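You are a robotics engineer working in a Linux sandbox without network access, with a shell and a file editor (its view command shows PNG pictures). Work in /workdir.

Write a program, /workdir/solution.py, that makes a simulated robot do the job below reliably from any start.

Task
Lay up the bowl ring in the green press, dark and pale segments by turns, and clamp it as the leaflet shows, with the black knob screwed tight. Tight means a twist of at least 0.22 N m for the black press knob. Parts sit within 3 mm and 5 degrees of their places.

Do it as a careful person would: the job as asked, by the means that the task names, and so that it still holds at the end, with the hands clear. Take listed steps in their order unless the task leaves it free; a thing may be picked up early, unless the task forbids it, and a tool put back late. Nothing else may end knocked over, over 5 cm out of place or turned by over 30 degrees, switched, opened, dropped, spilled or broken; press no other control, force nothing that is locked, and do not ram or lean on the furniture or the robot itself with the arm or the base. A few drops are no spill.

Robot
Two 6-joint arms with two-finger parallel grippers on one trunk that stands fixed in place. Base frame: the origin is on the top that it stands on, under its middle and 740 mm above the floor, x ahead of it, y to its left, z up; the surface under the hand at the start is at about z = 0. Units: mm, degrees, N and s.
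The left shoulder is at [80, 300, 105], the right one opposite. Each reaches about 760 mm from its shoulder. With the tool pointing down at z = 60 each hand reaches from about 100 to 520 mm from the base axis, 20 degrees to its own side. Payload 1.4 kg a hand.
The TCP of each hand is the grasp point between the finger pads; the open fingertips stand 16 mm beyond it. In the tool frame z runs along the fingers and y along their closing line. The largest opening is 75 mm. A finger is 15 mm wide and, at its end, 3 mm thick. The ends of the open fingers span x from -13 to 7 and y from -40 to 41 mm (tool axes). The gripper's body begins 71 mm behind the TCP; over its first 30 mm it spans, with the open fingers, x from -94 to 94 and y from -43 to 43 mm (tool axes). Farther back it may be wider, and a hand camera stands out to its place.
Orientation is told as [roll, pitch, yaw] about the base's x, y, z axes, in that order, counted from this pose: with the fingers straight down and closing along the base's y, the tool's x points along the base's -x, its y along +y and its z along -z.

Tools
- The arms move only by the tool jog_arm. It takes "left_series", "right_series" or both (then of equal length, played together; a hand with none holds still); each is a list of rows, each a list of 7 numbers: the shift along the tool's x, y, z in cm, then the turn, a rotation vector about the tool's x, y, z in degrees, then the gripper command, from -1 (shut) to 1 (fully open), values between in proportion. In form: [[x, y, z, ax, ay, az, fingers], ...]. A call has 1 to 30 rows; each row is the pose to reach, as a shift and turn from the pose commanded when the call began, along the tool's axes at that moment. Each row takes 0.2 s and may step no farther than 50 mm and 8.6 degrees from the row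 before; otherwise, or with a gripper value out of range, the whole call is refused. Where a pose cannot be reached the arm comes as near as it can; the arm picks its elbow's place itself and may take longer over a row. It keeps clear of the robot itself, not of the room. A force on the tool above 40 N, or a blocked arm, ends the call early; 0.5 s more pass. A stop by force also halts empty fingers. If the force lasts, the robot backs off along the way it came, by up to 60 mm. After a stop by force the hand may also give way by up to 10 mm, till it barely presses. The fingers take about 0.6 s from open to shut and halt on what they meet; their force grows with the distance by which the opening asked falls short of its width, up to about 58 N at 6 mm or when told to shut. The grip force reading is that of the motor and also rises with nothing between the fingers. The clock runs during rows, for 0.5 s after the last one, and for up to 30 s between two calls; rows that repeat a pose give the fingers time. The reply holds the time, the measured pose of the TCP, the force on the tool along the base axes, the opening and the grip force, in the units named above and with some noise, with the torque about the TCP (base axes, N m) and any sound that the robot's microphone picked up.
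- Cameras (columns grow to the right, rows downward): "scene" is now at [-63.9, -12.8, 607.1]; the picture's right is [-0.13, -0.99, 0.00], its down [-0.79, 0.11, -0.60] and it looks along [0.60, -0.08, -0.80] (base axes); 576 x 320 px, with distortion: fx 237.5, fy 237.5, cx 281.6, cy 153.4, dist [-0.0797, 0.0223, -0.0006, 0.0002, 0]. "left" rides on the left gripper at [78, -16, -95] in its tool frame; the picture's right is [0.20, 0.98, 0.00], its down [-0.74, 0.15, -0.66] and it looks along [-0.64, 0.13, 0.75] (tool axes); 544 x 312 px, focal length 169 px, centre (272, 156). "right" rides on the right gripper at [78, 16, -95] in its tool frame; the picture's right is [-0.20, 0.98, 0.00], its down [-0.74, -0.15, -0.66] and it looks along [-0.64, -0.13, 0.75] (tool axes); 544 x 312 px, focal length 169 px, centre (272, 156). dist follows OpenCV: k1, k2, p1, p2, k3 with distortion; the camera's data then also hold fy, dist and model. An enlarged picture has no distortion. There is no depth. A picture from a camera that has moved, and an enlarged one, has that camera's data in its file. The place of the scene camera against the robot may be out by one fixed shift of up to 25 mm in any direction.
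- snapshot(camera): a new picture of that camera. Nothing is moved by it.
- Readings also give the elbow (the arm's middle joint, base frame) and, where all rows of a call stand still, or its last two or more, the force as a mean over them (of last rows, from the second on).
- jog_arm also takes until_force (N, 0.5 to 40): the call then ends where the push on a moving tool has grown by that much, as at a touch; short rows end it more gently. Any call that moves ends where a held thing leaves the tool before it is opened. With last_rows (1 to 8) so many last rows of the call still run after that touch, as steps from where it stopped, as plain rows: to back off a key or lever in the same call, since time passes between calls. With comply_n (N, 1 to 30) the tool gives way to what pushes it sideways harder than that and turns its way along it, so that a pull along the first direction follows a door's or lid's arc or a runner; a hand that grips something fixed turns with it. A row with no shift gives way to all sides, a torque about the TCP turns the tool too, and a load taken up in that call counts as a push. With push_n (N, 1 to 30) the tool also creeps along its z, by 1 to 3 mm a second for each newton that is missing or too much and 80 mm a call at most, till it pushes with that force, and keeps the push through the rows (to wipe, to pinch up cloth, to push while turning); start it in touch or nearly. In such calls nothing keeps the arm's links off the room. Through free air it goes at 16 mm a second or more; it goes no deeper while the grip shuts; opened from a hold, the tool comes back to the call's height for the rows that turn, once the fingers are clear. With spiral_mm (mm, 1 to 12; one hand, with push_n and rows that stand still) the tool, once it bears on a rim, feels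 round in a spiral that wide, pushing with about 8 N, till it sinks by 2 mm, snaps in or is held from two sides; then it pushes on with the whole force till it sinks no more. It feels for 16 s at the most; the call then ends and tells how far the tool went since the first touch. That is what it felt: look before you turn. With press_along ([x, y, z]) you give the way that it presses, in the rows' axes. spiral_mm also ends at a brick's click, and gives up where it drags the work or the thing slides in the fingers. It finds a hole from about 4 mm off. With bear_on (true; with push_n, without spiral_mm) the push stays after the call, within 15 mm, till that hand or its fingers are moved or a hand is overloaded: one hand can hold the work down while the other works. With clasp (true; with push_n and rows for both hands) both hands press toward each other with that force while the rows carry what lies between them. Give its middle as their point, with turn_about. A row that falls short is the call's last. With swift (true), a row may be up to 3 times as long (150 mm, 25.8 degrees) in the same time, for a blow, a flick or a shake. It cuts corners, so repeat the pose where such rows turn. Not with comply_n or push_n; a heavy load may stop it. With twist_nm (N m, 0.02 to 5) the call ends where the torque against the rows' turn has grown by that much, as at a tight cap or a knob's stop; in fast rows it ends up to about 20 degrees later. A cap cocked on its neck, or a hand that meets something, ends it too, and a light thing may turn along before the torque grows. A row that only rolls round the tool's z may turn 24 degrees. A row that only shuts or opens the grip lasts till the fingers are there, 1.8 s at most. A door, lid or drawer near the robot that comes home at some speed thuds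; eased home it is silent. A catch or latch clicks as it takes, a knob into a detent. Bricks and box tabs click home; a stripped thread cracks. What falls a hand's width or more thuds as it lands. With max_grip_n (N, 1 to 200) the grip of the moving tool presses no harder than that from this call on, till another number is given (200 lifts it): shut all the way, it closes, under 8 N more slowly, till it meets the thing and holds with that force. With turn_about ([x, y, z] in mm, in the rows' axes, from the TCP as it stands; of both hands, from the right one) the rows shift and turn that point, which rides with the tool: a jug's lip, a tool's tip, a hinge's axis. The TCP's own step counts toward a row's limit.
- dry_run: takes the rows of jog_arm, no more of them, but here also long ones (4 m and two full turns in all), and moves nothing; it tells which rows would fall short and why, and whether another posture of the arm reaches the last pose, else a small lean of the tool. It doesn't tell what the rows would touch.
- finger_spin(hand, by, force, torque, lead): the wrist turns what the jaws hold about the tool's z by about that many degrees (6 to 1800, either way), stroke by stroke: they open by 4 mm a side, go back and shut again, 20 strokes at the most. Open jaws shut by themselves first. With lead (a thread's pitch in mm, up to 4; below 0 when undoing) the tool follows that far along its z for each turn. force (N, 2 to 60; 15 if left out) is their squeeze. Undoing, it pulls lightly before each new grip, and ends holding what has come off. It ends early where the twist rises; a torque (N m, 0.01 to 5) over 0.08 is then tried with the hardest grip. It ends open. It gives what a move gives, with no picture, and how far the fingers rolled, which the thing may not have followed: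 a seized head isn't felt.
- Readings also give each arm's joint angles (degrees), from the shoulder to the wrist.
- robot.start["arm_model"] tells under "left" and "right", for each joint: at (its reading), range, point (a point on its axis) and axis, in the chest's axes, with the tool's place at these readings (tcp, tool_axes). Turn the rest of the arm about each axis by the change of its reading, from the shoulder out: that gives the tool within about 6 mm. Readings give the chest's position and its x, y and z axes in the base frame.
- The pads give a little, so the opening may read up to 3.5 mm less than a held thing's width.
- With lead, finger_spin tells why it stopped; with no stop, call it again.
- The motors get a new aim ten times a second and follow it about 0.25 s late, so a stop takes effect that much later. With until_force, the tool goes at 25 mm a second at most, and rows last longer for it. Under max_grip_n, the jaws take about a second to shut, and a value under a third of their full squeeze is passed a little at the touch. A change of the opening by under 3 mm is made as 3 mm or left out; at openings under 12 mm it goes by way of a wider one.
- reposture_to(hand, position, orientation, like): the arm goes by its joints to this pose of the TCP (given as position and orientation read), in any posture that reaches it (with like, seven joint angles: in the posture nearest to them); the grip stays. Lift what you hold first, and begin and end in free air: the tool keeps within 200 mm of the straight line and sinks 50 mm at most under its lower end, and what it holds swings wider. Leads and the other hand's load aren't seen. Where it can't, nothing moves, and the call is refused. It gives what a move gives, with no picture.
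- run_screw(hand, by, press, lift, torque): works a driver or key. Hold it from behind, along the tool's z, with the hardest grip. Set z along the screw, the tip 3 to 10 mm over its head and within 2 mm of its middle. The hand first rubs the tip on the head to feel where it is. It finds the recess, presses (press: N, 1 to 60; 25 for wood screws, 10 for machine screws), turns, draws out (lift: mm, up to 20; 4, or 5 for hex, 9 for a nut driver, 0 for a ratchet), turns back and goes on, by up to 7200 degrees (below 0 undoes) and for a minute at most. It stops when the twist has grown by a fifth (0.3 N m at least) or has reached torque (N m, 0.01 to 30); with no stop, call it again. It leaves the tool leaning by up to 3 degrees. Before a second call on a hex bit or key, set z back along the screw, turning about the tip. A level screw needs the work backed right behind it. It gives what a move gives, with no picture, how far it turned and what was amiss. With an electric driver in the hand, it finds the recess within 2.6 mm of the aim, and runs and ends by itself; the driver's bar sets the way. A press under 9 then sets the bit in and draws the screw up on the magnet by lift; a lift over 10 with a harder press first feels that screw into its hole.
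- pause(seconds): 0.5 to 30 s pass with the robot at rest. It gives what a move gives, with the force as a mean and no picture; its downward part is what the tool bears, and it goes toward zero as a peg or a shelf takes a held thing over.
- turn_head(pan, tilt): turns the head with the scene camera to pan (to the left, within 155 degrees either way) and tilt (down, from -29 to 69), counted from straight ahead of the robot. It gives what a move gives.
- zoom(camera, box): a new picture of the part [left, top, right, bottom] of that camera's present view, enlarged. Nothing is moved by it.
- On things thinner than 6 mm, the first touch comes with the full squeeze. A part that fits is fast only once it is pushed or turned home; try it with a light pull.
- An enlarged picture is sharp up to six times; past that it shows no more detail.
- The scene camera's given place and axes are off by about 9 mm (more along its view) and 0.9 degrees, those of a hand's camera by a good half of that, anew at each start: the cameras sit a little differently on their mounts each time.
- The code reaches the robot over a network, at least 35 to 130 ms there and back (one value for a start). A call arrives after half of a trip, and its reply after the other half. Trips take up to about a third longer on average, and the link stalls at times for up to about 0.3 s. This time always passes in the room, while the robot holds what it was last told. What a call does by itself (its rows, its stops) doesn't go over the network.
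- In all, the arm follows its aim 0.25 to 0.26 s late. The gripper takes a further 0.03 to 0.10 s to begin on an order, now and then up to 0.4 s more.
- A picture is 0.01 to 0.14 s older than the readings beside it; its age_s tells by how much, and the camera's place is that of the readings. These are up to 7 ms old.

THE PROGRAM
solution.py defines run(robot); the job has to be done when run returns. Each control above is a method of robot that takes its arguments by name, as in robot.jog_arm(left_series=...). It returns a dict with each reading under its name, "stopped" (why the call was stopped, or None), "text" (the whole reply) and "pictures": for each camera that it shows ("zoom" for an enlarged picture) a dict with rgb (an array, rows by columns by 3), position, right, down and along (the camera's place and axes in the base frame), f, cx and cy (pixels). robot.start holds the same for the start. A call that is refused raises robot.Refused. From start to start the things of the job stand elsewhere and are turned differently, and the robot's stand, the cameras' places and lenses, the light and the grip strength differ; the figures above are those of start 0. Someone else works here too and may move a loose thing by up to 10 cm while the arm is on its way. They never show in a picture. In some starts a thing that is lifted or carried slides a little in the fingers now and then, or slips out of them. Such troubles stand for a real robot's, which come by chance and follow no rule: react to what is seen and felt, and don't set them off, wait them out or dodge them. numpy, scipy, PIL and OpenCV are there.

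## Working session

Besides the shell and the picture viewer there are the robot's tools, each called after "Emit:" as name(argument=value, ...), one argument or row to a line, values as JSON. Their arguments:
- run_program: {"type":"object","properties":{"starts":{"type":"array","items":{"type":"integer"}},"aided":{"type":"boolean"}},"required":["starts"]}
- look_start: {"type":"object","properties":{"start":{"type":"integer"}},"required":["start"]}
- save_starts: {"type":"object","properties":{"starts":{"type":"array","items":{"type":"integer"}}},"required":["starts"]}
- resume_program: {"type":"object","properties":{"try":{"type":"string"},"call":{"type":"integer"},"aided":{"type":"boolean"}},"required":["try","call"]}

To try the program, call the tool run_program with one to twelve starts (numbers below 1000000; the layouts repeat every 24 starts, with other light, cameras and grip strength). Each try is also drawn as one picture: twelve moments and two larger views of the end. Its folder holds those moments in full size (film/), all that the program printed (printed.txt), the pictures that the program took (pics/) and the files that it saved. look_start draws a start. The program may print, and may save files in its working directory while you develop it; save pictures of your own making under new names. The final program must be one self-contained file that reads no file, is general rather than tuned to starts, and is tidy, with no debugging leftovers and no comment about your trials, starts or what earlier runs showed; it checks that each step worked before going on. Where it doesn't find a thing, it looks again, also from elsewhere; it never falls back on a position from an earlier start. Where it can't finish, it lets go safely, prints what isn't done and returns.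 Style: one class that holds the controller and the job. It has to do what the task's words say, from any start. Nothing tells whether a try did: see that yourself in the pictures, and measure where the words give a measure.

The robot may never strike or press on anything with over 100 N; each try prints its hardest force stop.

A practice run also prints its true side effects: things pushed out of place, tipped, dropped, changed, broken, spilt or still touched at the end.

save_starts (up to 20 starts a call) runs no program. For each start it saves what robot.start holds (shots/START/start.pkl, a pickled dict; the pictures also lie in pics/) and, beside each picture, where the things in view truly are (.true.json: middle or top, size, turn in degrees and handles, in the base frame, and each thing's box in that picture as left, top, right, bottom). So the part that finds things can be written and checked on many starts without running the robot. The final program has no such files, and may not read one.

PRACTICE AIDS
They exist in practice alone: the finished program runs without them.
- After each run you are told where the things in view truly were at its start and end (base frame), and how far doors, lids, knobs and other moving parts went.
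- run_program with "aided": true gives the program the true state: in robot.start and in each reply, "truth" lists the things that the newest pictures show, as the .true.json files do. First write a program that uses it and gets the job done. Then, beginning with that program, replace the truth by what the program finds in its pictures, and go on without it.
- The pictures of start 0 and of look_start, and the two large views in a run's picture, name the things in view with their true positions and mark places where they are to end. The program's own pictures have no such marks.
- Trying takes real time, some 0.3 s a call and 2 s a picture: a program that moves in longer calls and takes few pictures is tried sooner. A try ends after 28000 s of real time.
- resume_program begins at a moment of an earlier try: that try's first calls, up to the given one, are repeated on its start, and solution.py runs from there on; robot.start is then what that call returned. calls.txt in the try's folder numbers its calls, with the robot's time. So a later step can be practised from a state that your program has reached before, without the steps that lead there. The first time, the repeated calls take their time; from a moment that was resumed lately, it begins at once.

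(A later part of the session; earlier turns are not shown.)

Emit:
run_program(
  starts=[2400,2402,2404,2406,2408,2410,2412,2414,2416,2418,2420,2422],
)

```text
start 2400: the program ran to its end; ended at 733 s after 497 calls; force stops 0; side effects: none; picture: runs/030_start2400/film.png
truly, at the start (base frame, mm): walnut segment middle [280.0, 80.0, 25.0], turned -90.0 degrees; maple segment middle [280.0, 5.0, 25.0], turned 90.0 degrees; walnut segment middle [257.0, -66.0, 25.0], turned 91.0 degrees; maple segment middle [346.0, 123.0, 25.0], turned -38.0 degrees; walnut segment middle [372.0, 26.0, 25.0], turned -4.0 degrees; maple segment middle [346.0, -70.0, 25.0], turned -90.0 degrees; walnut segment middle [520.0, 87.0, 25.0], turned -1.0 degrees; maple segment middle [275.0, -370.0, 25.0], turned -82.0 degrees; maple segment middle [247.0, -512.0, 25.0], turned -140.0 degrees; clear press plate middle [460.0, -420.0, 33.0], turned -90.0 degrees; brass collar middle [515.0, -111.0, 19.0], turned 126.0 degrees; black press knob middle [400.0, -565.0, 25.0], turned -176.0 degrees; ring press middle [370.0, -220.0, 57.0], turned -90.0 degrees; bowl ring board middle [400.0, -220.0, 11.0], turned -90.0 degrees; truck chassis middle [410.0, 550.0, 149.0], turned 92.0 degrees; truck chassis middle [410.0, 550.0, 167.0], turned 91.0 degrees
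truly, at the end (base frame, mm): walnut segment middle [390.0, -281.0, 39.0], turned -162.0 degrees; maple segment middle [306.0, -222.0, 39.0], turned 91.0 degrees; walnut segment middle [317.0, -184.0, 39.0], turned 55.0 degrees; maple segment middle [351.0, -281.0, 39.0], turned 163.0 degrees; walnut segment middle [390.0, -159.0, 39.0], turned -18.0 degrees; maple segment middle [422.0, -258.0, 39.0], turned -126.0 degrees; walnut segment middle [319.0, -259.0, 39.0], turned 127.0 degrees; maple segment middle [422.0, -183.0, 39.0], turned -54.0 degrees; walnut segment middle [434.0, -220.0, 39.0], turned -90.0 degrees; maple segment middle [349.0, -160.0, 39.0], turned 18.0 degrees; clear press plate middle [369.0, -220.0, 62.0], turned -58.0 degrees; brass collar middle [369.0, -220.0, 79.0], turned 124.0 degrees; black press knob middle [370.0, -220.0, 95.0], turned -174.0 degrees; truck chassis middle [410.0, 550.0, 185.0], turned 92.0 degrees; truck chassis middle [410.0, 550.0, 167.0], turned 91.0 degrees; truck chassis middle [410.0, 550.0, 149.0], turned 92.0 degrees
Starting this step afresh: the pale segment is not where it was.
The ring is laid up and clamped.

start 2402: the program ran to its end; ended at 915 s after 633 calls; force stops 1, the hardest at 40 N; side effects: none; picture: runs/030_start2402/film.png
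truly, at the start (base frame, mm): walnut segment middle [302.0, 459.0, 25.0], turned 179.0 degrees; maple segment middle [268.0, 412.0, 19.0], turned -159.0 degrees; walnut segment middle [251.0, 306.0, 11.0], turned -70.0 degrees; maple segment middle [389.0, 493.0, 20.0], turned 44.0 degrees; walnut segment middle [396.0, 355.0, 25.0], turned -96.0 degrees; maple segment middle [392.0, 266.0, 25.0], turned 147.0 degrees; walnut segment middle [528.0, 474.0, 25.0], turned -135.0 degrees; maple segment middle [268.0, 75.0, 21.0], turned 162.0 degrees; walnut segment middle [261.0, -90.0, 11.0], turned 97.0 degrees; maple segment middle [295.0, -169.0, 25.0], turned -82.0 degrees; clear press plate middle [510.0, -70.0, 33.0], turned -90.0 degrees; brass collar middle [633.0, 55.0, 13.0], turned 91.0 degrees; black press knob middle [376.0, -198.0, 25.0], turned -125.0 degrees; wheel tray middle [230.0, 920.0, 163.0], turned 89.0 degrees; truck chassis middle [460.0, 900.0, 149.0], turned 92.0 degrees; truck chassis middle [460.0, 900.0, 167.0], turned 91.0 degrees
truly, at the end (base frame, mm): walnut segment middle [367.0, 94.0, 39.0], turned 125.0 degrees; maple segment middle [472.0, 92.0, 39.0], turned -126.0 degrees; walnut segment middle [440.0, 191.0, 39.0], turned 162.0 degrees; maple segment middle [401.0, 191.0, 39.0], turned 18.0 degrees; walnut segment middle [484.0, 130.0, 39.0], turned -90.0 degrees; maple segment middle [356.0, 131.0, 39.0], turned 89.0 degrees; walnut segment middle [439.0, 69.0, 39.0], turned -162.0 degrees; maple segment middle [399.0, 70.0, 39.0], turned 161.0 degrees; walnut segment middle [369.0, 169.0, 39.0], turned 53.0 degrees; maple segment middle [472.0, 168.0, 39.0], turned -54.0 degrees; clear press plate middle [420.0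, 130.0, 62.0], turned -69.0 degrees; brass collar middle [420.0, 131.0, 79.0], turned 78.0 degrees; black press knob middle [420.0, 130.0, 95.0], turned -85.0 degrees; wheel tray middle [230.0, 920.0, 163.0], turned 89.0 degrees
Starting this step afresh: a move stopped in row 4 (left hand): the force on the tool passed its limit at 40 N (the readings are from after the stop); the commanded pose is now the measured one.
The ring is laid up and clamped.

start 2404: the program ran to its end; ended at 725 s after 476 calls; force stops 0; side effects: none; picture: runs/030_start2404/film.png
truly, at the start (base frame, mm): walnut segment middle [280.0, 80.0, 25.0], turned -90.0 degrees; maple segment middle [251.0, 18.0, 25.0], turned -2.0 degrees; walnut segment middle [280.0, -70.0, 25.0], turned -82.0 degrees; maple segment middle [395.0, 103.0, 25.0], turned -14.0 degrees; walnut segment middle [392.0, 5.0, 25.0], turned -149.0 degrees; maple segment middle [328.0, -46.0, 25.0], turned -104.0 degrees; walnut segment middle [509.0, 95.0, 25.0], turned 129.0 degrees; maple segment middle [275.0, -370.0, 25.0], turned -82.0 degrees; walnut segment middle [272.0, -471.0, 25.0], turned -63.0 degrees; maple segment middle [282.0, -542.0, 25.0], turned -129.0 degrees; clear press plate middle [460.0, -420.0, 33.0], turned -90.0 degrees; brass collar middle [551.0, -74.0, 19.0], turned -38.0 degrees; black press knob middle [392.0, -549.0, 25.0], turned -92.0 degrees; ring press middle [370.0, -220.0, 57.0], turned -90.0 degrees; bowl ring board middle [400.0, -220.0, 11.0], turned -90.0 degrees; truck chassis middle [410.0, 550.0, 149.0], turned 92.0 degrees
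truly, at the end (base frame, mm): walnut segment middle [317.0, -257.0, 39.0], turned 125.0 degrees; maple segment middle [306.0, -220.0, 39.0], turned 90.0 degrees; walnut segment middle [434.0, -220.0, 39.0], turned -90.0 degrees; maple segment middle [349.0, -280.0, 39.0], turned 161.0 degrees; walnut segment middle [390.0, -280.0, 39.0], turned -162.0 degrees; maple segment middle [422.0, -257.0, 39.0], turned -126.0 degrees; walnut segment middle [319.0, -182.0, 39.0], turned 54.0 degrees; maple segment middle [351.0, -159.0, 39.0], turned 18.0 degrees; walnut segment middle [390.0, -159.0, 39.0], turned -18.0 degrees; maple segment middle [422.0, -182.0, 39.0], turned -54.0 degrees; clear press plate middle [369.0, -220.0, 62.0], turned -60.0 degrees; brass collar middle [370.0, -220.0, 79.0], turned -40.0 degrees; black press knob middle [370.0, -220.0, 95.0], turned -96.0 degrees; truck chassis middle [410.0, 550.0, 185.0], turned 92.0 degrees; truck chassis middle [410.0, 550.0, 167.0], turned 91.0 degrees; truck chassis middle [410.0, 550.0, 149.0], turned 92.0 degrees
Starting this step afresh: the fingers missed the dark segment.
The ring is laid up and clamped.

start 2406: the program ran to its end; ended at 821 s after 548 calls; force stops 0; side effects: none; picture: runs/030_start2406/film.png
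truly, at the start (base frame, mm): walnut segment middle [342.0, 439.0, 25.0], turned -112.0 degrees; maple segment middle [251.0, 402.0, 11.0], turned 101.0 degrees; walnut segment middle [318.0, 308.0, 25.0], turned -110.0 degrees; maple segment middle [412.0, 447.0, 25.0], turned 177.0 degrees; walnut segment middle [398.0, 375.0, 25.0], turned -6.0 degrees; maple segment middle [396.0, 280.0, 25.0], turned -90.0 degrees; walnut segment middle [491.0, 471.0, 25.0], turned -32.0 degrees; maple segment middle [253.0, -8.0, 11.0], turned -66.0 degrees; walnut segment middle [342.0, -110.0, 25.0], turned 173.0 degrees; maple segment middle [325.0, -201.0, 25.0], turned -19.0 degrees; clear press plate middle [510.0, -70.0, 33.0], turned -90.0 degrees; brass collar middle [514.0, 324.0, 19.0], turned -55.0 degrees; black press knob middle [405.0, -180.0, 25.0], turned -180.0 degrees; large toy wheel middle [183.0, 827.0, 151.0], turned 89.0 degrees; wheel tray middle [230.0, 920.0, 163.0], turned 89.0 degrees; truck chassis middle [460.0, 900.0, 149.0], turned 92.0 degrees
truly, at the end (base frame, mm): walnut segment middle [368.0, 93.0, 39.0], turned 126.0 degrees; maple segment middle [471.0, 169.0, 39.0], turned 126.0 degrees; walnut segment middle [441.0, 70.0, 39.0], turned -162.0 degrees; maple segment middle [356.0, 130.0, 39.0], turned 90.0 degrees; walnut segment middle [439.0, 191.0, 39.0], turned -18.0 degrees; maple segment middle [472.0, 94.0, 39.0], turned -126.0 degrees; walnut segment middle [484.0, 131.0, 39.0], turned -90.0 degrees; maple segment middle [400.0, 70.0, 39.0], turned -18.0 degrees; walnut segment middle [368.0, 168.0, 39.0], turned 54.0 degrees; maple segment middle [400.0, 191.0, 39.0], turned 18.0 degrees; clear press plate middle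 [421.0, 130.0, 62.0], turned -77.0 degrees; brass collar middle [421.0, 130.0, 79.0], turned -75.0 degrees; black press knob middle [420.0, 130.0, 95.0], turned 167.0 degrees; large toy wheel middle [183.0, 827.0, 151.0], turned 89.0 degrees; wheel tray middle [230.0, 920.0, 163.0], turned 89.0 degrees
Starting this step afresh: the pale segment cannot go to its place in this grip.
The ring is laid up and clamped.

start 2408: the program ran to its end; ended at 785 s after 527 calls; force stops 0; side effects: none; picture: runs/030_start2408/film.png
truly, at the start (base frame, mm): walnut segment middle [255.0, 448.0, 11.0], turned -72.0 degrees; maple segment middle [326.0, 344.0, 25.0], turned 0.0 degrees; walnut segment middle [251.0, 308.0, 11.0], turned -19.0 degrees; maple segment middle [396.0, 430.0, 25.0], turned 82.0 degrees; walnut segment middle [439.0, 351.0, 25.0], turned -29.0 degrees; maple segment middle [383.0, 323.0, 25.0], turned -94.0 degrees; walnut segment middle [470.0, 468.0, 25.0], turned -16.0 degrees; maple segment middle [248.0, -83.0, 11.0], turned 109.0 degrees; walnut segment middle [325.0, -95.0, 25.0], turned 82.0 degrees; maple segment middle [325.0, -170.0, 25.0], turned -96.0 degrees; clear press plate middle [510.0, -70.0, 33.0], turned -90.0 degrees; brass collar middle [560.0, 333.0, 19.0], turned 174.0 degrees; black press knob middle [439.0, -231.0, 18.0], turned -116.0 degrees; ring press middle [420.0, 130.0, 57.0], turned -90.0 degrees; bowl ring board middle [450.0, 130.0, 11.0], turned -90.0 degrees; orange t-shirt middle [800.0, -298.0, 43.0], its own corners (two of the hem, then the upper outer ends) [[694.0, -276.0, 8.0], [915.0, -247.0, 17.0], [860.0, -302.0, 7.0], [767.0, -302.0, 7.0]], the middle of its top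 edge [896.0, -326.0, 8.0], 17% lying open
truly, at the end (base frame, mm): walnut segment middle [440.0, 69.0, 39.0], turned 18.0 degrees; maple segment middle [473.0, 167.0, 39.0], turned -55.0 degrees; walnut segment middle [484.0, 129.0, 39.0], turned -90.0 degrees; maple segment middle [400.0, 191.0, 39.0], turned 18.0 degrees; walnut segment middle [441.0, 190.0, 39.0], turned -19.0 degrees; maple segment middle [472.0, 92.0, 39.0], turned -126.0 degrees; walnut segment middle [368.0, 167.0, 39.0], turned 54.0 degrees; maple segment middle [356.0, 130.0, 39.0], turned 90.0 degrees; walnut segment middle [369.0, 92.0, 39.0], turned 126.0 degrees; maple segment middle [401.0, 69.0, 39.0], turned 162.0 degrees; clear press plate middle [421.0, 130.0, 62.0], turned -77.0 degrees; brass collar middle [420.0, 130.0, 79.0], turned 144.0 degrees; black press knob middle [420.0, 130.0, 95.0], turned -86.0 degrees; large toy wheel middle [183.0, 827.0, 151.0], turned 89.0 degrees; wheel tray middle [230.0, 920.0, 163.0], turned 89.0 degrees
Starting this step afresh: the fingers missed the dark segment.
Starting this step afresh: the dark segment cannot go to its place in this grip.
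The ring is laid up and clamped.

start 2410: the program ran to its end; ended at 800 s after 538 calls; force stops 0; side effects: none; picture: runs/030_start2410/film.png
truly, at the start (base frame, mm): walnut segment middle [305.0, 456.0, 25.0], turned 32.0 degrees; maple segment middle [282.0, 367.0, 25.0], turned -61.0 degrees; walnut segment middle [245.0, 299.0, 11.0], turned 75.0 degrees; maple segment middle [396.0, 430.0, 25.0], turned 82.0 degrees; walnut segment middle [396.0, 355.0, 25.0], turned -96.0 degrees; maple segment middle [377.0, 283.0, 25.0], turned 99.0 degrees; walnut segment middle [480.0, 455.0, 25.0], turned -138.0 degrees; maple segment middle [287.0, -30.0, 25.0], turned 68.0 degrees; walnut segment middle [339.0, -94.0, 25.0], turned 110.0 degrees; maple segment middle [319.0, -200.0, 25.0], turned -85.0 degrees; clear press plate middle [510.0, -70.0, 33.0], turned -90.0 degrees; brass collar middle [627.0, 123.0, 13.0], turned 26.0 degrees; black press knob middle [447.0, -241.0, 20.0], turned -175.0 degrees; ring press middle [420.0, 130.0, 57.0], turned -90.0 degrees; bowl ring board middle [450.0, 130.0, 11.0], turned -90.0 degrees; bowl ring leaflet middle [768.0, 129.0, 133.0], turned -94.0 degrees
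truly, at the end (base frame, mm): walnut segment middle [439.0, 191.0, 39.0], turned -18.0 degrees; maple segment middle [472.0, 92.0, 39.0], turned -126.0 degrees; walnut segment middle [484.0, 130.0, 39.0], turned 90.0 degrees; maple segment middle [400.0, 191.0, 39.0], turned 18.0 degrees; walnut segment middle [440.0, 70.0, 39.0], turned -162.0 degrees; maple segment middle [356.0, 130.0, 39.0], turned 90.0 degrees; walnut segment middle [368.0, 93.0, 39.0], turned 126.0 degrees; maple segment middle [400.0, 69.0, 39.0], turned 162.0 degrees; walnut segment middle [368.0, 168.0, 39.0], turned 54.0 degrees; maple segment middle [472.0, 168.0, 39.0], turned -54.0 degrees; clear press plate middle [420.0, 130.0, 62.0], turned -81.0 degrees; brass collar middle [420.0, 130.0, 79.0], turned -47.0 degrees; black press knob middle [420.0, 130.0, 95.0], turned 178.0 degrees; wheel tray middle [230.0, 920.0, 163.0], turned 89.0 degrees
Starting this step afresh: the dark segment is not where it was.
Starting this step afresh: the brass collar is not where it was.
Starting this step afresh: the brass collar is not where it was.
The ring is laid up and clamped.

start 2412: the program ran to its end; ended at 859 s after 559 calls; force stops 0; side effects: none; picture: runs/030_start2412/film.png
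truly, at the start (base frame, mm): walnut segment middle [151.0, 49.0, 11.0], turned -21.0 degrees; maple segment middle [162.0, -16.0, 11.0], turned 119.0 degrees; walnut segment middle [164.0, -108.0, 19.0], turned -151.0 degrees; maple segment middle [286.0, 105.0, 25.0], turned -138.0 degrees; walnut segment middle [296.0, 5.0, 25.0], turned -96.0 degrees; maple segment middle [296.0, -70.0, 25.0], turned -90.0 degrees; walnut segment middle [361.0, 113.0, 25.0], turned -77.0 degrees; maple segment middle [243.0, -354.0, 25.0], turned 7.0 degrees; maple segment middle [155.0, -484.0, 11.0], turned 14.0 degrees; clear press plate middle [410.0, -420.0, 33.0], turned -90.0 degrees; brass collar middle [471.0, -245.0, 19.0], turned 72.0 degrees; black press knob middle [276.0, -561.0, 25.0], turned 103.0 degrees; bowl ring board middle [350.0, -220.0, 11.0], turned -90.0 degrees; ring press middle [320.0, -220.0, 57.0], turned -90.0 degrees; truck chassis middle [360.0, 550.0, 149.0], turned 92.0 degrees; truck chassis middle [445.0, 550.0, 149.0], turned 90.0 degrees
truly, at the end (base frame, mm): walnut segment middle [270.0, -182.0, 39.0], turned -127.0 degrees; maple segment middle [373.0, -184.0, 39.0], turned -54.0 degrees; walnut segment middle [341.0, -160.0, 39.0], turned -19.0 degrees; maple segment middle [300.0, -282.0, 39.0], turned 162.0 degrees; walnut segment middle [340.0, -281.0, 39.0], turned -162.0 degrees; maple segment middle [372.0, -259.0, 39.0], turned -126.0 degrees; walnut segment middle [384.0, -221.0, 39.0], turned -90.0 degrees; maple segment middle [302.0, -159.0, 39.0], turned 17.0 degrees; walnut segment middle [268.0, -258.0, 39.0], turned 126.0 degrees; maple segment middle [256.0, -221.0, 39.0], turned 90.0 degrees; clear press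 plate middle [320.0, -221.0, 62.0], turned -59.0 degrees; brass collar middle [320.0, -221.0, 79.0], turned 89.0 degrees; black press knob middle [320.0, -220.0, 95.0], turned 132.0 degrees; truck chassis middle [360.0, 550.0, 149.0], turned 92.0 degrees; truck chassis middle [445.0, 550.0, 185.0], turned 93.0 degrees; truck chassis middle [445.0, 550.0, 167.0], turned 90.0 degrees
Starting this step afresh: the fingers missed the pale segment.
Starting this step afresh: the fingers missed the pale segment.
Starting this step afresh: the fingers missed the pale segment.
The ring is laid up and clamped.

start 2414: the program ran to its end; ended at 811 s after 576 calls; force stops 0; side effects: none; picture: runs/030_start2414/film.png
truly, at the start (base frame, mm): walnut segment middle [309.0, 442.0, 25.0], turned 34.0 degrees; maple segment middle [330.0, 355.0, 25.0], turned 90.0 degrees; walnut segment middle [261.0, 303.0, 18.0], turned -38.0 degrees; maple segment middle [433.0, 465.0, 25.0], turned -15.0 degrees; walnut segment middle [405.0, 397.0, 25.0], turned -100.0 degrees; maple segment middle [396.0, 280.0, 25.0], turned -90.0 degrees; walnut segment middle [521.0, 431.0, 25.0], turned -1.0 degrees; maple segment middle [283.0, 59.0, 25.0], turned 173.0 degrees; walnut segment middle [325.0, -95.0, 25.0], turned 82.0 degrees; maple segment middle [255.0, -110.0, 11.0], turned -99.0 degrees; clear press plate middle [510.0, -70.0, 33.0], turned -90.0 degrees; brass collar middle [561.0, 330.0, 19.0], turned -59.0 degrees; black press knob middle [407.0, -205.0, 25.0], turned 46.0 degrees; ring press middle [420.0, 130.0, 57.0], turned -90.0 degrees; bowl ring board middle [450.0, 130.0, 11.0], turned -90.0 degrees; orange t-shirt middle [800.0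, -298.0, 43.0], its own corners (two of the hem, then the upper outer ends) [[694.0, -276.0, 8.0], [915.0, -247.0, 17.0], [860.0, -302.0, 7.0], [767.0, -302.0, 7.0]], the middle of its top edge [896.0, -326.0, 8.0], 17% lying open
truly, at the end (base frame, mm): walnut segment middle [441.0, 190.0, 39.0], turned -19.0 degrees; maple segment middle [400.0, 191.0, 39.0], turned 18.0 degrees; walnut segment middle [439.0, 68.0, 39.0], turned -163.0 degrees; maple segment middle [472.0, 167.0, 39.0], turned -55.0 degrees; walnut segment middle [484.0, 129.0, 39.0], turned -90.0 degrees; maple segment middle [356.0, 130.0, 39.0], turned 90.0 degrees; walnut segment middle [368.0, 168.0, 39.0], turned 54.0 degrees; maple segment middle [399.0, 69.0, 39.0], turned 161.0 degrees; walnut segment middle [368.0, 93.0, 39.0], turned 125.0 degrees; maple segment middle [471.0, 91.0, 39.0], turned -126.0 degrees; clear press plate middle [420.0, 129.0, 62.0], turned -81.0 degrees; brass collar middle [420.0, 129.0, 79.0], turned -90.0 degrees; black press knob middle [420.0, 130.0, 95.0], turned 101.0 degrees; wheel tray middle [230.0, 920.0, 163.0], turned 89.0 degrees
The ring is laid up and clamped.

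start 2416: the program ran to its end; ended at 948 s after 668 calls; force stops 0; side effects: none; picture: runs/030_start2416/film.png
truly, at the start (base frame, mm): walnut segment middle [266.0, 459.0, 19.0], turned -149.0 degrees; maple segment middle [268.0, 404.0, 20.0], turned 49.0 degrees; walnut segment middle [238.0, 320.0, 11.0], turned -103.0 degrees; maple segment middle [396.0, 430.0, 25.0], turned 82.0 degrees; walnut segment middle [396.0, 355.0, 25.0], turned -96.0 degrees; maple segment middle [386.0, 288.0, 25.0], turned 155.0 degrees; walnut segment middle [493.0, 421.0, 25.0], turned -166.0 degrees; maple segment middle [325.0, -20.0, 25.0], turned -82.0 degrees; walnut segment middle [268.0, -72.0, 21.0], turned 146.0 degrees; maple segment middle [289.0, -230.0, 20.0], turned 52.0 degrees; clear press plate middle [510.0, -70.0, 33.0], turned -90.0 degrees; brass collar middle [608.0, 344.0, 19.0], turned 36.0 degrees; black press knob middle [376.0, -135.0, 25.0], turned 149.0 degrees; wheel tray middle [230.0, 920.0, 163.0], turned 89.0 degrees; truck chassis middle [460.0, 900.0, 149.0], turned 92.0 degrees; truck chassis middle [460.0, 900.0, 167.0], turned 91.0 degrees
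truly, at the end (base frame, mm): walnut segment middle [368.0, 168.0, 39.0], turned 54.0 degrees; maple segment middle [473.0, 93.0, 39.0], turned -125.0 degrees; walnut segment middle [440.0, 191.0, 39.0], turned 162.0 degrees; maple segment middle [400.0, 191.0, 39.0], turned 18.0 degrees; walnut segment middle [439.0, 69.0, 39.0], turned -162.0 degrees; maple segment middle [356.0, 131.0, 39.0], turned 89.0 degrees; walnut segment middle [368.0, 93.0, 39.0], turned 125.0 degrees; maple segment middle [472.0, 168.0, 39.0], turned -53.0 degrees; walnut segment middle [484.0, 131.0, 39.0], turned -89.0 degrees; maple segment middle [399.0, 70.0, 39.0], turned 161.0 degrees; clear press plate middle [421.0, 130.0, 62.0], turned -76.0 degrees; brass collar middle [420.0, 130.0, 79.0], turned 14.0 degrees; black press knob middle [420.0, 130.0, 95.0], turned 116.0 degrees; wheel tray middle [230.0, 920.0, 163.0], turned 89.0 degrees
Starting this step afresh: a move stopped in row 4 (left hand): the held thing left the tool; the commanded pose is now the measured one.
The ring is laid up and clamped.

start 2418: the program ran to its end; ended at 828 s after 603 calls; force stops 0; side effects: none; picture: runs/030_start2418/film.png
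truly, at the start (base frame, mm): walnut segment middle [301.0, 447.0, 25.0], turned 35.0 degrees; maple segment middle [330.0, 355.0, 25.0], turned 90.0 degrees; walnut segment middle [253.0, 308.0, 11.0], turned -12.0 degrees; maple segment middle [373.0, 443.0, 25.0], turned 112.0 degrees; walnut segment middle [439.0, 406.0, 25.0], turned -10.0 degrees; maple segment middle [396.0, 280.0, 25.0], turned -90.0 degrees; walnut segment middle [466.0, 470.0, 25.0], turned -21.0 degrees; maple segment middle [250.0, -21.0, 11.0], turned 83.0 degrees; walnut segment middle [311.0, -97.0, 25.0], turned -178.0 degrees; maple segment middle [328.0, -195.0, 25.0], turned -50.0 degrees; clear press plate middle [510.0, -70.0, 33.0], turned -90.0 degrees; brass collar middle [567.0, 78.0, 19.0], turned -18.0 degrees; black press knob middle [387.0, -132.0, 25.0], turned 173.0 degrees; ring press middle [420.0, 130.0, 57.0], turned -90.0 degrees; bowl ring board middle [450.0, 130.0, 11.0], turned -90.0 degrees; orange t-shirt middle [800.0, -298.0, 43.0], its own corners (two of the hem, then the upper outer ends) [[694.0, -276.0, 8.0], [915.0, -247.0, 17.0], [860.0, -302.0, 7.0], [767.0, -302.0, 7.0]], the middle of its top edge [896.0, -326.0, 8.0], 17% lying open
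truly, at the end (base frame, mm): walnut segment middle [441.0, 191.0, 39.0], turned -19.0 degrees; maple segment middle [401.0, 191.0, 39.0], turned 17.0 degrees; walnut segment middle [368.0, 94.0, 39.0], turned 125.0 degrees; maple segment middle [356.0, 131.0, 39.0], turned 89.0 degrees; walnut segment middle [369.0, 168.0, 39.0], turned 53.0 degrees; maple segment middle [400.0, 69.0, 39.0], turned 161.0 degrees; walnut segment middle [485.0, 130.0, 39.0], turned -90.0 degrees; maple segment middle [472.0, 92.0, 39.0], turned -126.0 degrees; walnut segment middle [439.0, 69.0, 39.0], turned -162.0 degrees; maple segment middle [473.0, 168.0, 39.0], turned -54.0 degrees; clear press plate middle [421.0, 130.0, 62.0], turned -82.0 degrees; brass collar middle [420.0, 130.0, 79.0], turned -15.0 degrees; black press knob middle [420.0, 130.0, 95.0], turned 160.0 degrees; wheel tray middle [230.0, 920.0, 163.0], turned 89.0 degrees
Starting this step afresh: a move stopped in row 6 (left hand): the held thing left the tool; the commanded pose is now the measured one.
The ring is laid up and clamped.

start 2420: the program ran to its end; ended at 794 s after 536 calls; force stops 0; side effects: none; picture: runs/030_start2420/film.png
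truly, at the start (base frame, mm): walnut segment middle [280.0, 80.0, 25.0], turned -90.0 degrees; maple segment middle [196.0, 49.0, 11.0], turned -133.0 degrees; walnut segment middle [234.0, -81.0, 25.0], turned -8.0 degrees; maple segment middle [337.0, 111.0, 25.0], turned 150.0 degrees; walnut segment middle [336.0, 47.0, 25.0], turned -38.0 degrees; maple segment middle [326.0, -97.0, 25.0], turned 8.0 degrees; walnut segment middle [475.0, 82.0, 25.0], turned 67.0 degrees; maple segment middle [217.0, -385.0, 20.0], turned 164.0 degrees; walnut segment middle [275.0, -445.0, 25.0], turned 82.0 degrees; maple segment middle [291.0, -511.0, 25.0], turned -134.0 degrees; clear press plate middle [460.0, -420.0, 33.0], turned -90.0 degrees; brass collar middle [561.0, -109.0, 19.0], turned 3.0 degrees; black press knob middle [390.0, -566.0, 25.0], turned -27.0 degrees; truck chassis middle [410.0, 550.0, 149.0], turned 92.0 degrees; truck chassis middle [410.0, 550.0, 167.0], turned 91.0 degrees; truck chassis middle [410.0, 550.0, 185.0], turned 92.0 degrees
truly, at the end (base frame, mm): walnut segment middle [390.0, -280.0, 39.0], turned -161.0 degrees; maple segment middle [349.0, -281.0, 39.0], turned -18.0 degrees; walnut segment middle [389.0, -159.0, 39.0], turned -18.0 degrees; maple segment middle [305.0, -219.0, 39.0], turned 89.0 degrees; walnut segment middle [434.0, -219.0, 39.0], turned -90.0 degrees; maple segment middle [350.0, -159.0, 39.0], turned 18.0 degrees; walnut segment middle [318.0, -182.0, 39.0], turned 54.0 degrees; maple segment middle [422.0, -257.0, 39.0], turned -125.0 degrees; walnut segment middle [317.0, -256.0, 39.0], turned 126.0 degrees; maple segment middle [421.0, -182.0, 39.0], turned -54.0 degrees; clear press plate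 middle [370.0, -220.0, 62.0], turned -60.0 degrees; brass collar middle [369.0, -220.0, 79.0], turned -12.0 degrees; black press knob middle [369.0, -220.0, 95.0], turned -23.0 degrees; truck chassis middle [410.0, 550.0, 185.0], turned 92.0 degrees; truck chassis middle [410.0, 550.0, 167.0], turned 91.0 degrees; truck chassis middle [410.0, 550.0, 149.0], turned 92.0 degrees
The ring is laid up and clamped.

start 2422: the program ran to its end; ended at 781 s after 518 calls; force stops 0; side effects: none; picture: runs/030_start2422/film.png
truly, at the start (base frame, mm): maple segment middle [337.0, 386.0, 25.0], turned 64.0 degrees; walnut segment middle [259.0, 309.0, 11.0], turned 67.0 degrees; maple segment middle [396.0, 430.0, 25.0], turned 82.0 degrees; walnut segment middle [416.0, 362.0, 25.0], turned -153.0 degrees; maple segment middle [396.0, 280.0, 25.0], turned -90.0 degrees; walnut segment middle [467.0, 492.0, 19.0], turned 128.0 degrees; maple segment middle [256.0, 38.0, 11.0], turned 27.0 degrees; walnut segment middle [292.0, -100.0, 25.0], turned 93.0 degrees; maple segment middle [294.0, -215.0, 25.0], turned -4.0 degrees; clear press plate middle [510.0, -70.0, 33.0], turned -90.0 degrees; brass collar middle [606.0, 271.0, 19.0], turned 11.0 degrees; black press knob middle [396.0, -234.0, 13.0], turned -83.0 degrees; ring press middle [420.0, 130.0, 57.0], turned -90.0 degrees; bowl ring board middle [450.0, 130.0, 11.0], turned -90.0 degrees; orange t-shirt middle [800.0, -298.0, 43.0], its own corners (two of the hem, then the upper outer ends) [[694.0, -276.0, 8.0], [915.0, -247.0, 17.0], [860.0, -302.0, 7.0], [767.0, -302.0, 7.0]], the middle of its top edge [896.0, -326.0, 8.0], 17% lying open; bowl ring leaflet middle [772.0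, 100.0, 133.0], turned -99.0 degrees
truly, at the end (base frame, mm): walnut segment middle [369.0, 169.0, 39.0], turned 53.0 degrees; maple segment middle [472.0, 168.0, 39.0], turned -54.0 degrees; walnut segment middle [484.0, 129.0, 39.0], turned -90.0 degrees; maple segment middle [401.0, 192.0, 39.0], turned 17.0 degrees; walnut segment middle [440.0, 69.0, 39.0], turned -162.0 degrees; maple segment middle [472.0, 92.0, 39.0], turned -126.0 degrees; walnut segment middle [440.0, 191.0, 39.0], turned -19.0 degrees; maple segment middle [356.0, 132.0, 39.0], turned 89.0 degrees; walnut segment middle [367.0, 94.0, 39.0], turned 125.0 degrees; maple segment middle [399.0, 70.0, 39.0], turned 161.0 degrees; clear press plate middle [421.0, 130.0, 62.0], turned -75.0 degrees; brass collar middle [420.0, 131.0, 79.0], turned -5.0 degrees; black press knob middle [420.0, 130.0, 95.0], turned -118.0 degrees; wheel tray middle [230.0, 920.0, 163.0], turned 89.0 degrees
The ring is laid up and clamped.
```

```bash
cd /workdir; ls runs/030_start2416 runs/030_start2416/pics | head -14 | tr '\n' ' '; echo; for s in 2402 2416 2418; do grep -n -B3 -A1 "reposture" runs/030_start$s/calls.txt | tail -n +5 | cut -c1-110 | head -24 | tail -12; echo; done; tail -12 runs/030_start2416/calls.txt | cut -c1-200 | head -3
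```

```text
runs/030_start2416: calls.txt film film.png pics printed.txt solution.py  runs/030_start2416/pics: 000_left.json 000_left.png 000_right.json 000_right.png 000_scene.json 
--
333-333 451.6 s jog_arm
334-334 452.8 s jog_arm
335-335 454.1 s jog_arm
336:336 456.0 s reposture_to
337-337 457.8 s jog_arm
--
383-383 513.9 s jog_arm
384-384 515.1 s jog_arm
385-385 520.1 s jog_arm
386:386 521.0 s reposture_to
387-387 523.9 s jog_arm

--
443-443 593.2 s jog_arm
444-444 594.6 s jog_arm
445-445 597.0 s jog_arm
446:446 597.8 s reposture_to
447-447 599.0 s jog_arm

--
384-384 493.3 s jog_arm
385-385 494.7 s jog_arm
386-386 497.0 s jog_arm
387:387 497.8 s reposture_to
388-388 499.0 s jog_arm

657 928.6 s jog_arm
658 930.1 s jog_arm
659 932.1 s jog_arm
```

View /workdir/runs/030_start2416/film.png

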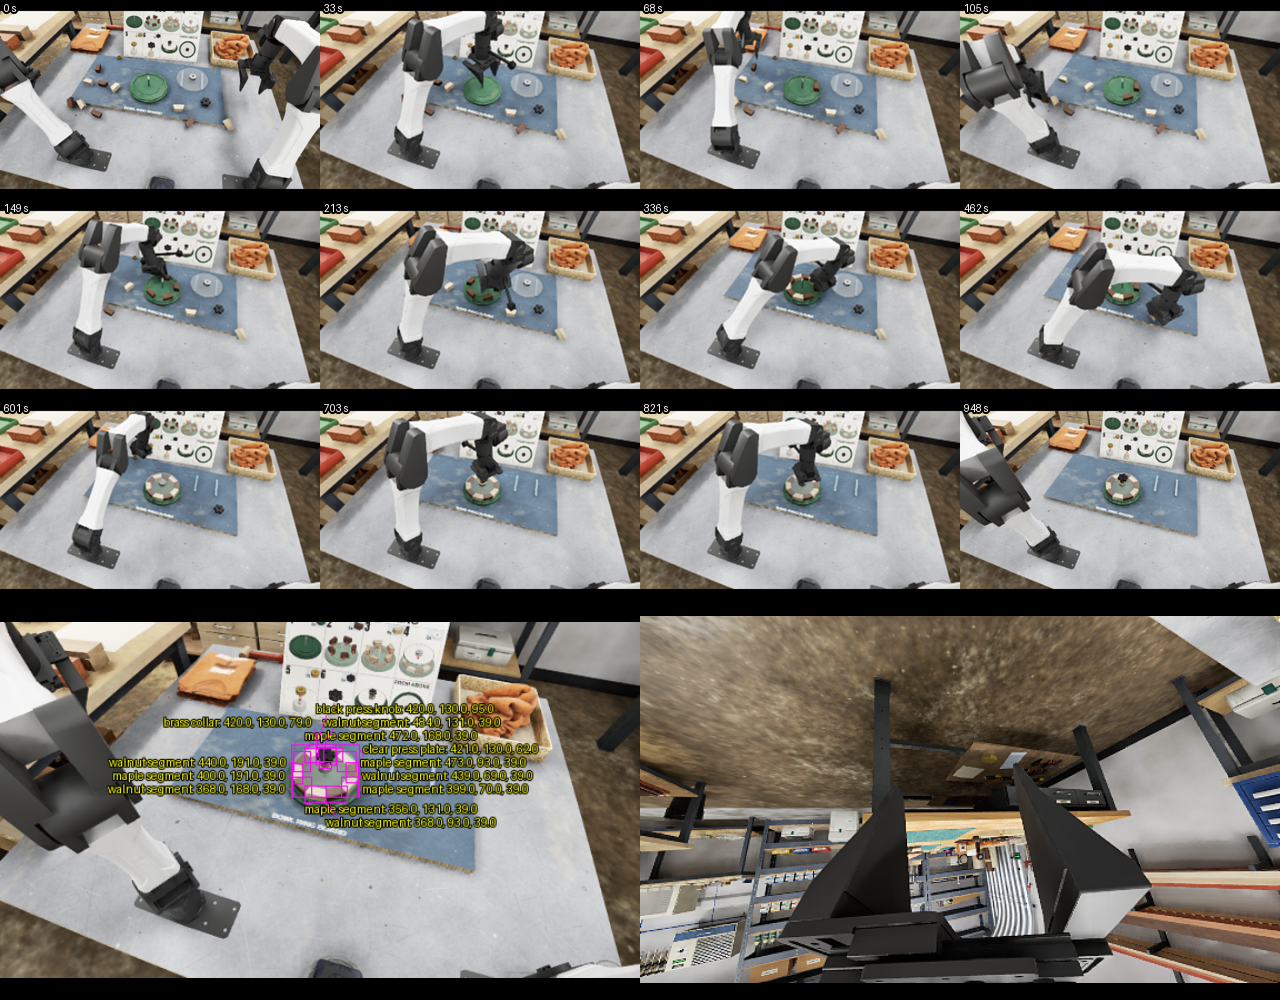

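```bash
cd /workdir && cmp solution.py dev/final_030.py && echo same && wc solution.py && ls runs | tail -15
```

```text
same
 1807 12211 97022 solution.py
029_start54
029_start55
029_start57
030_start2400
030_start2402
030_start2404
030_start2406
030_start2408
030_start2410
030_start2412
030_start2414
030_start2416
030_start2418
030_start2420
030_start2422
```

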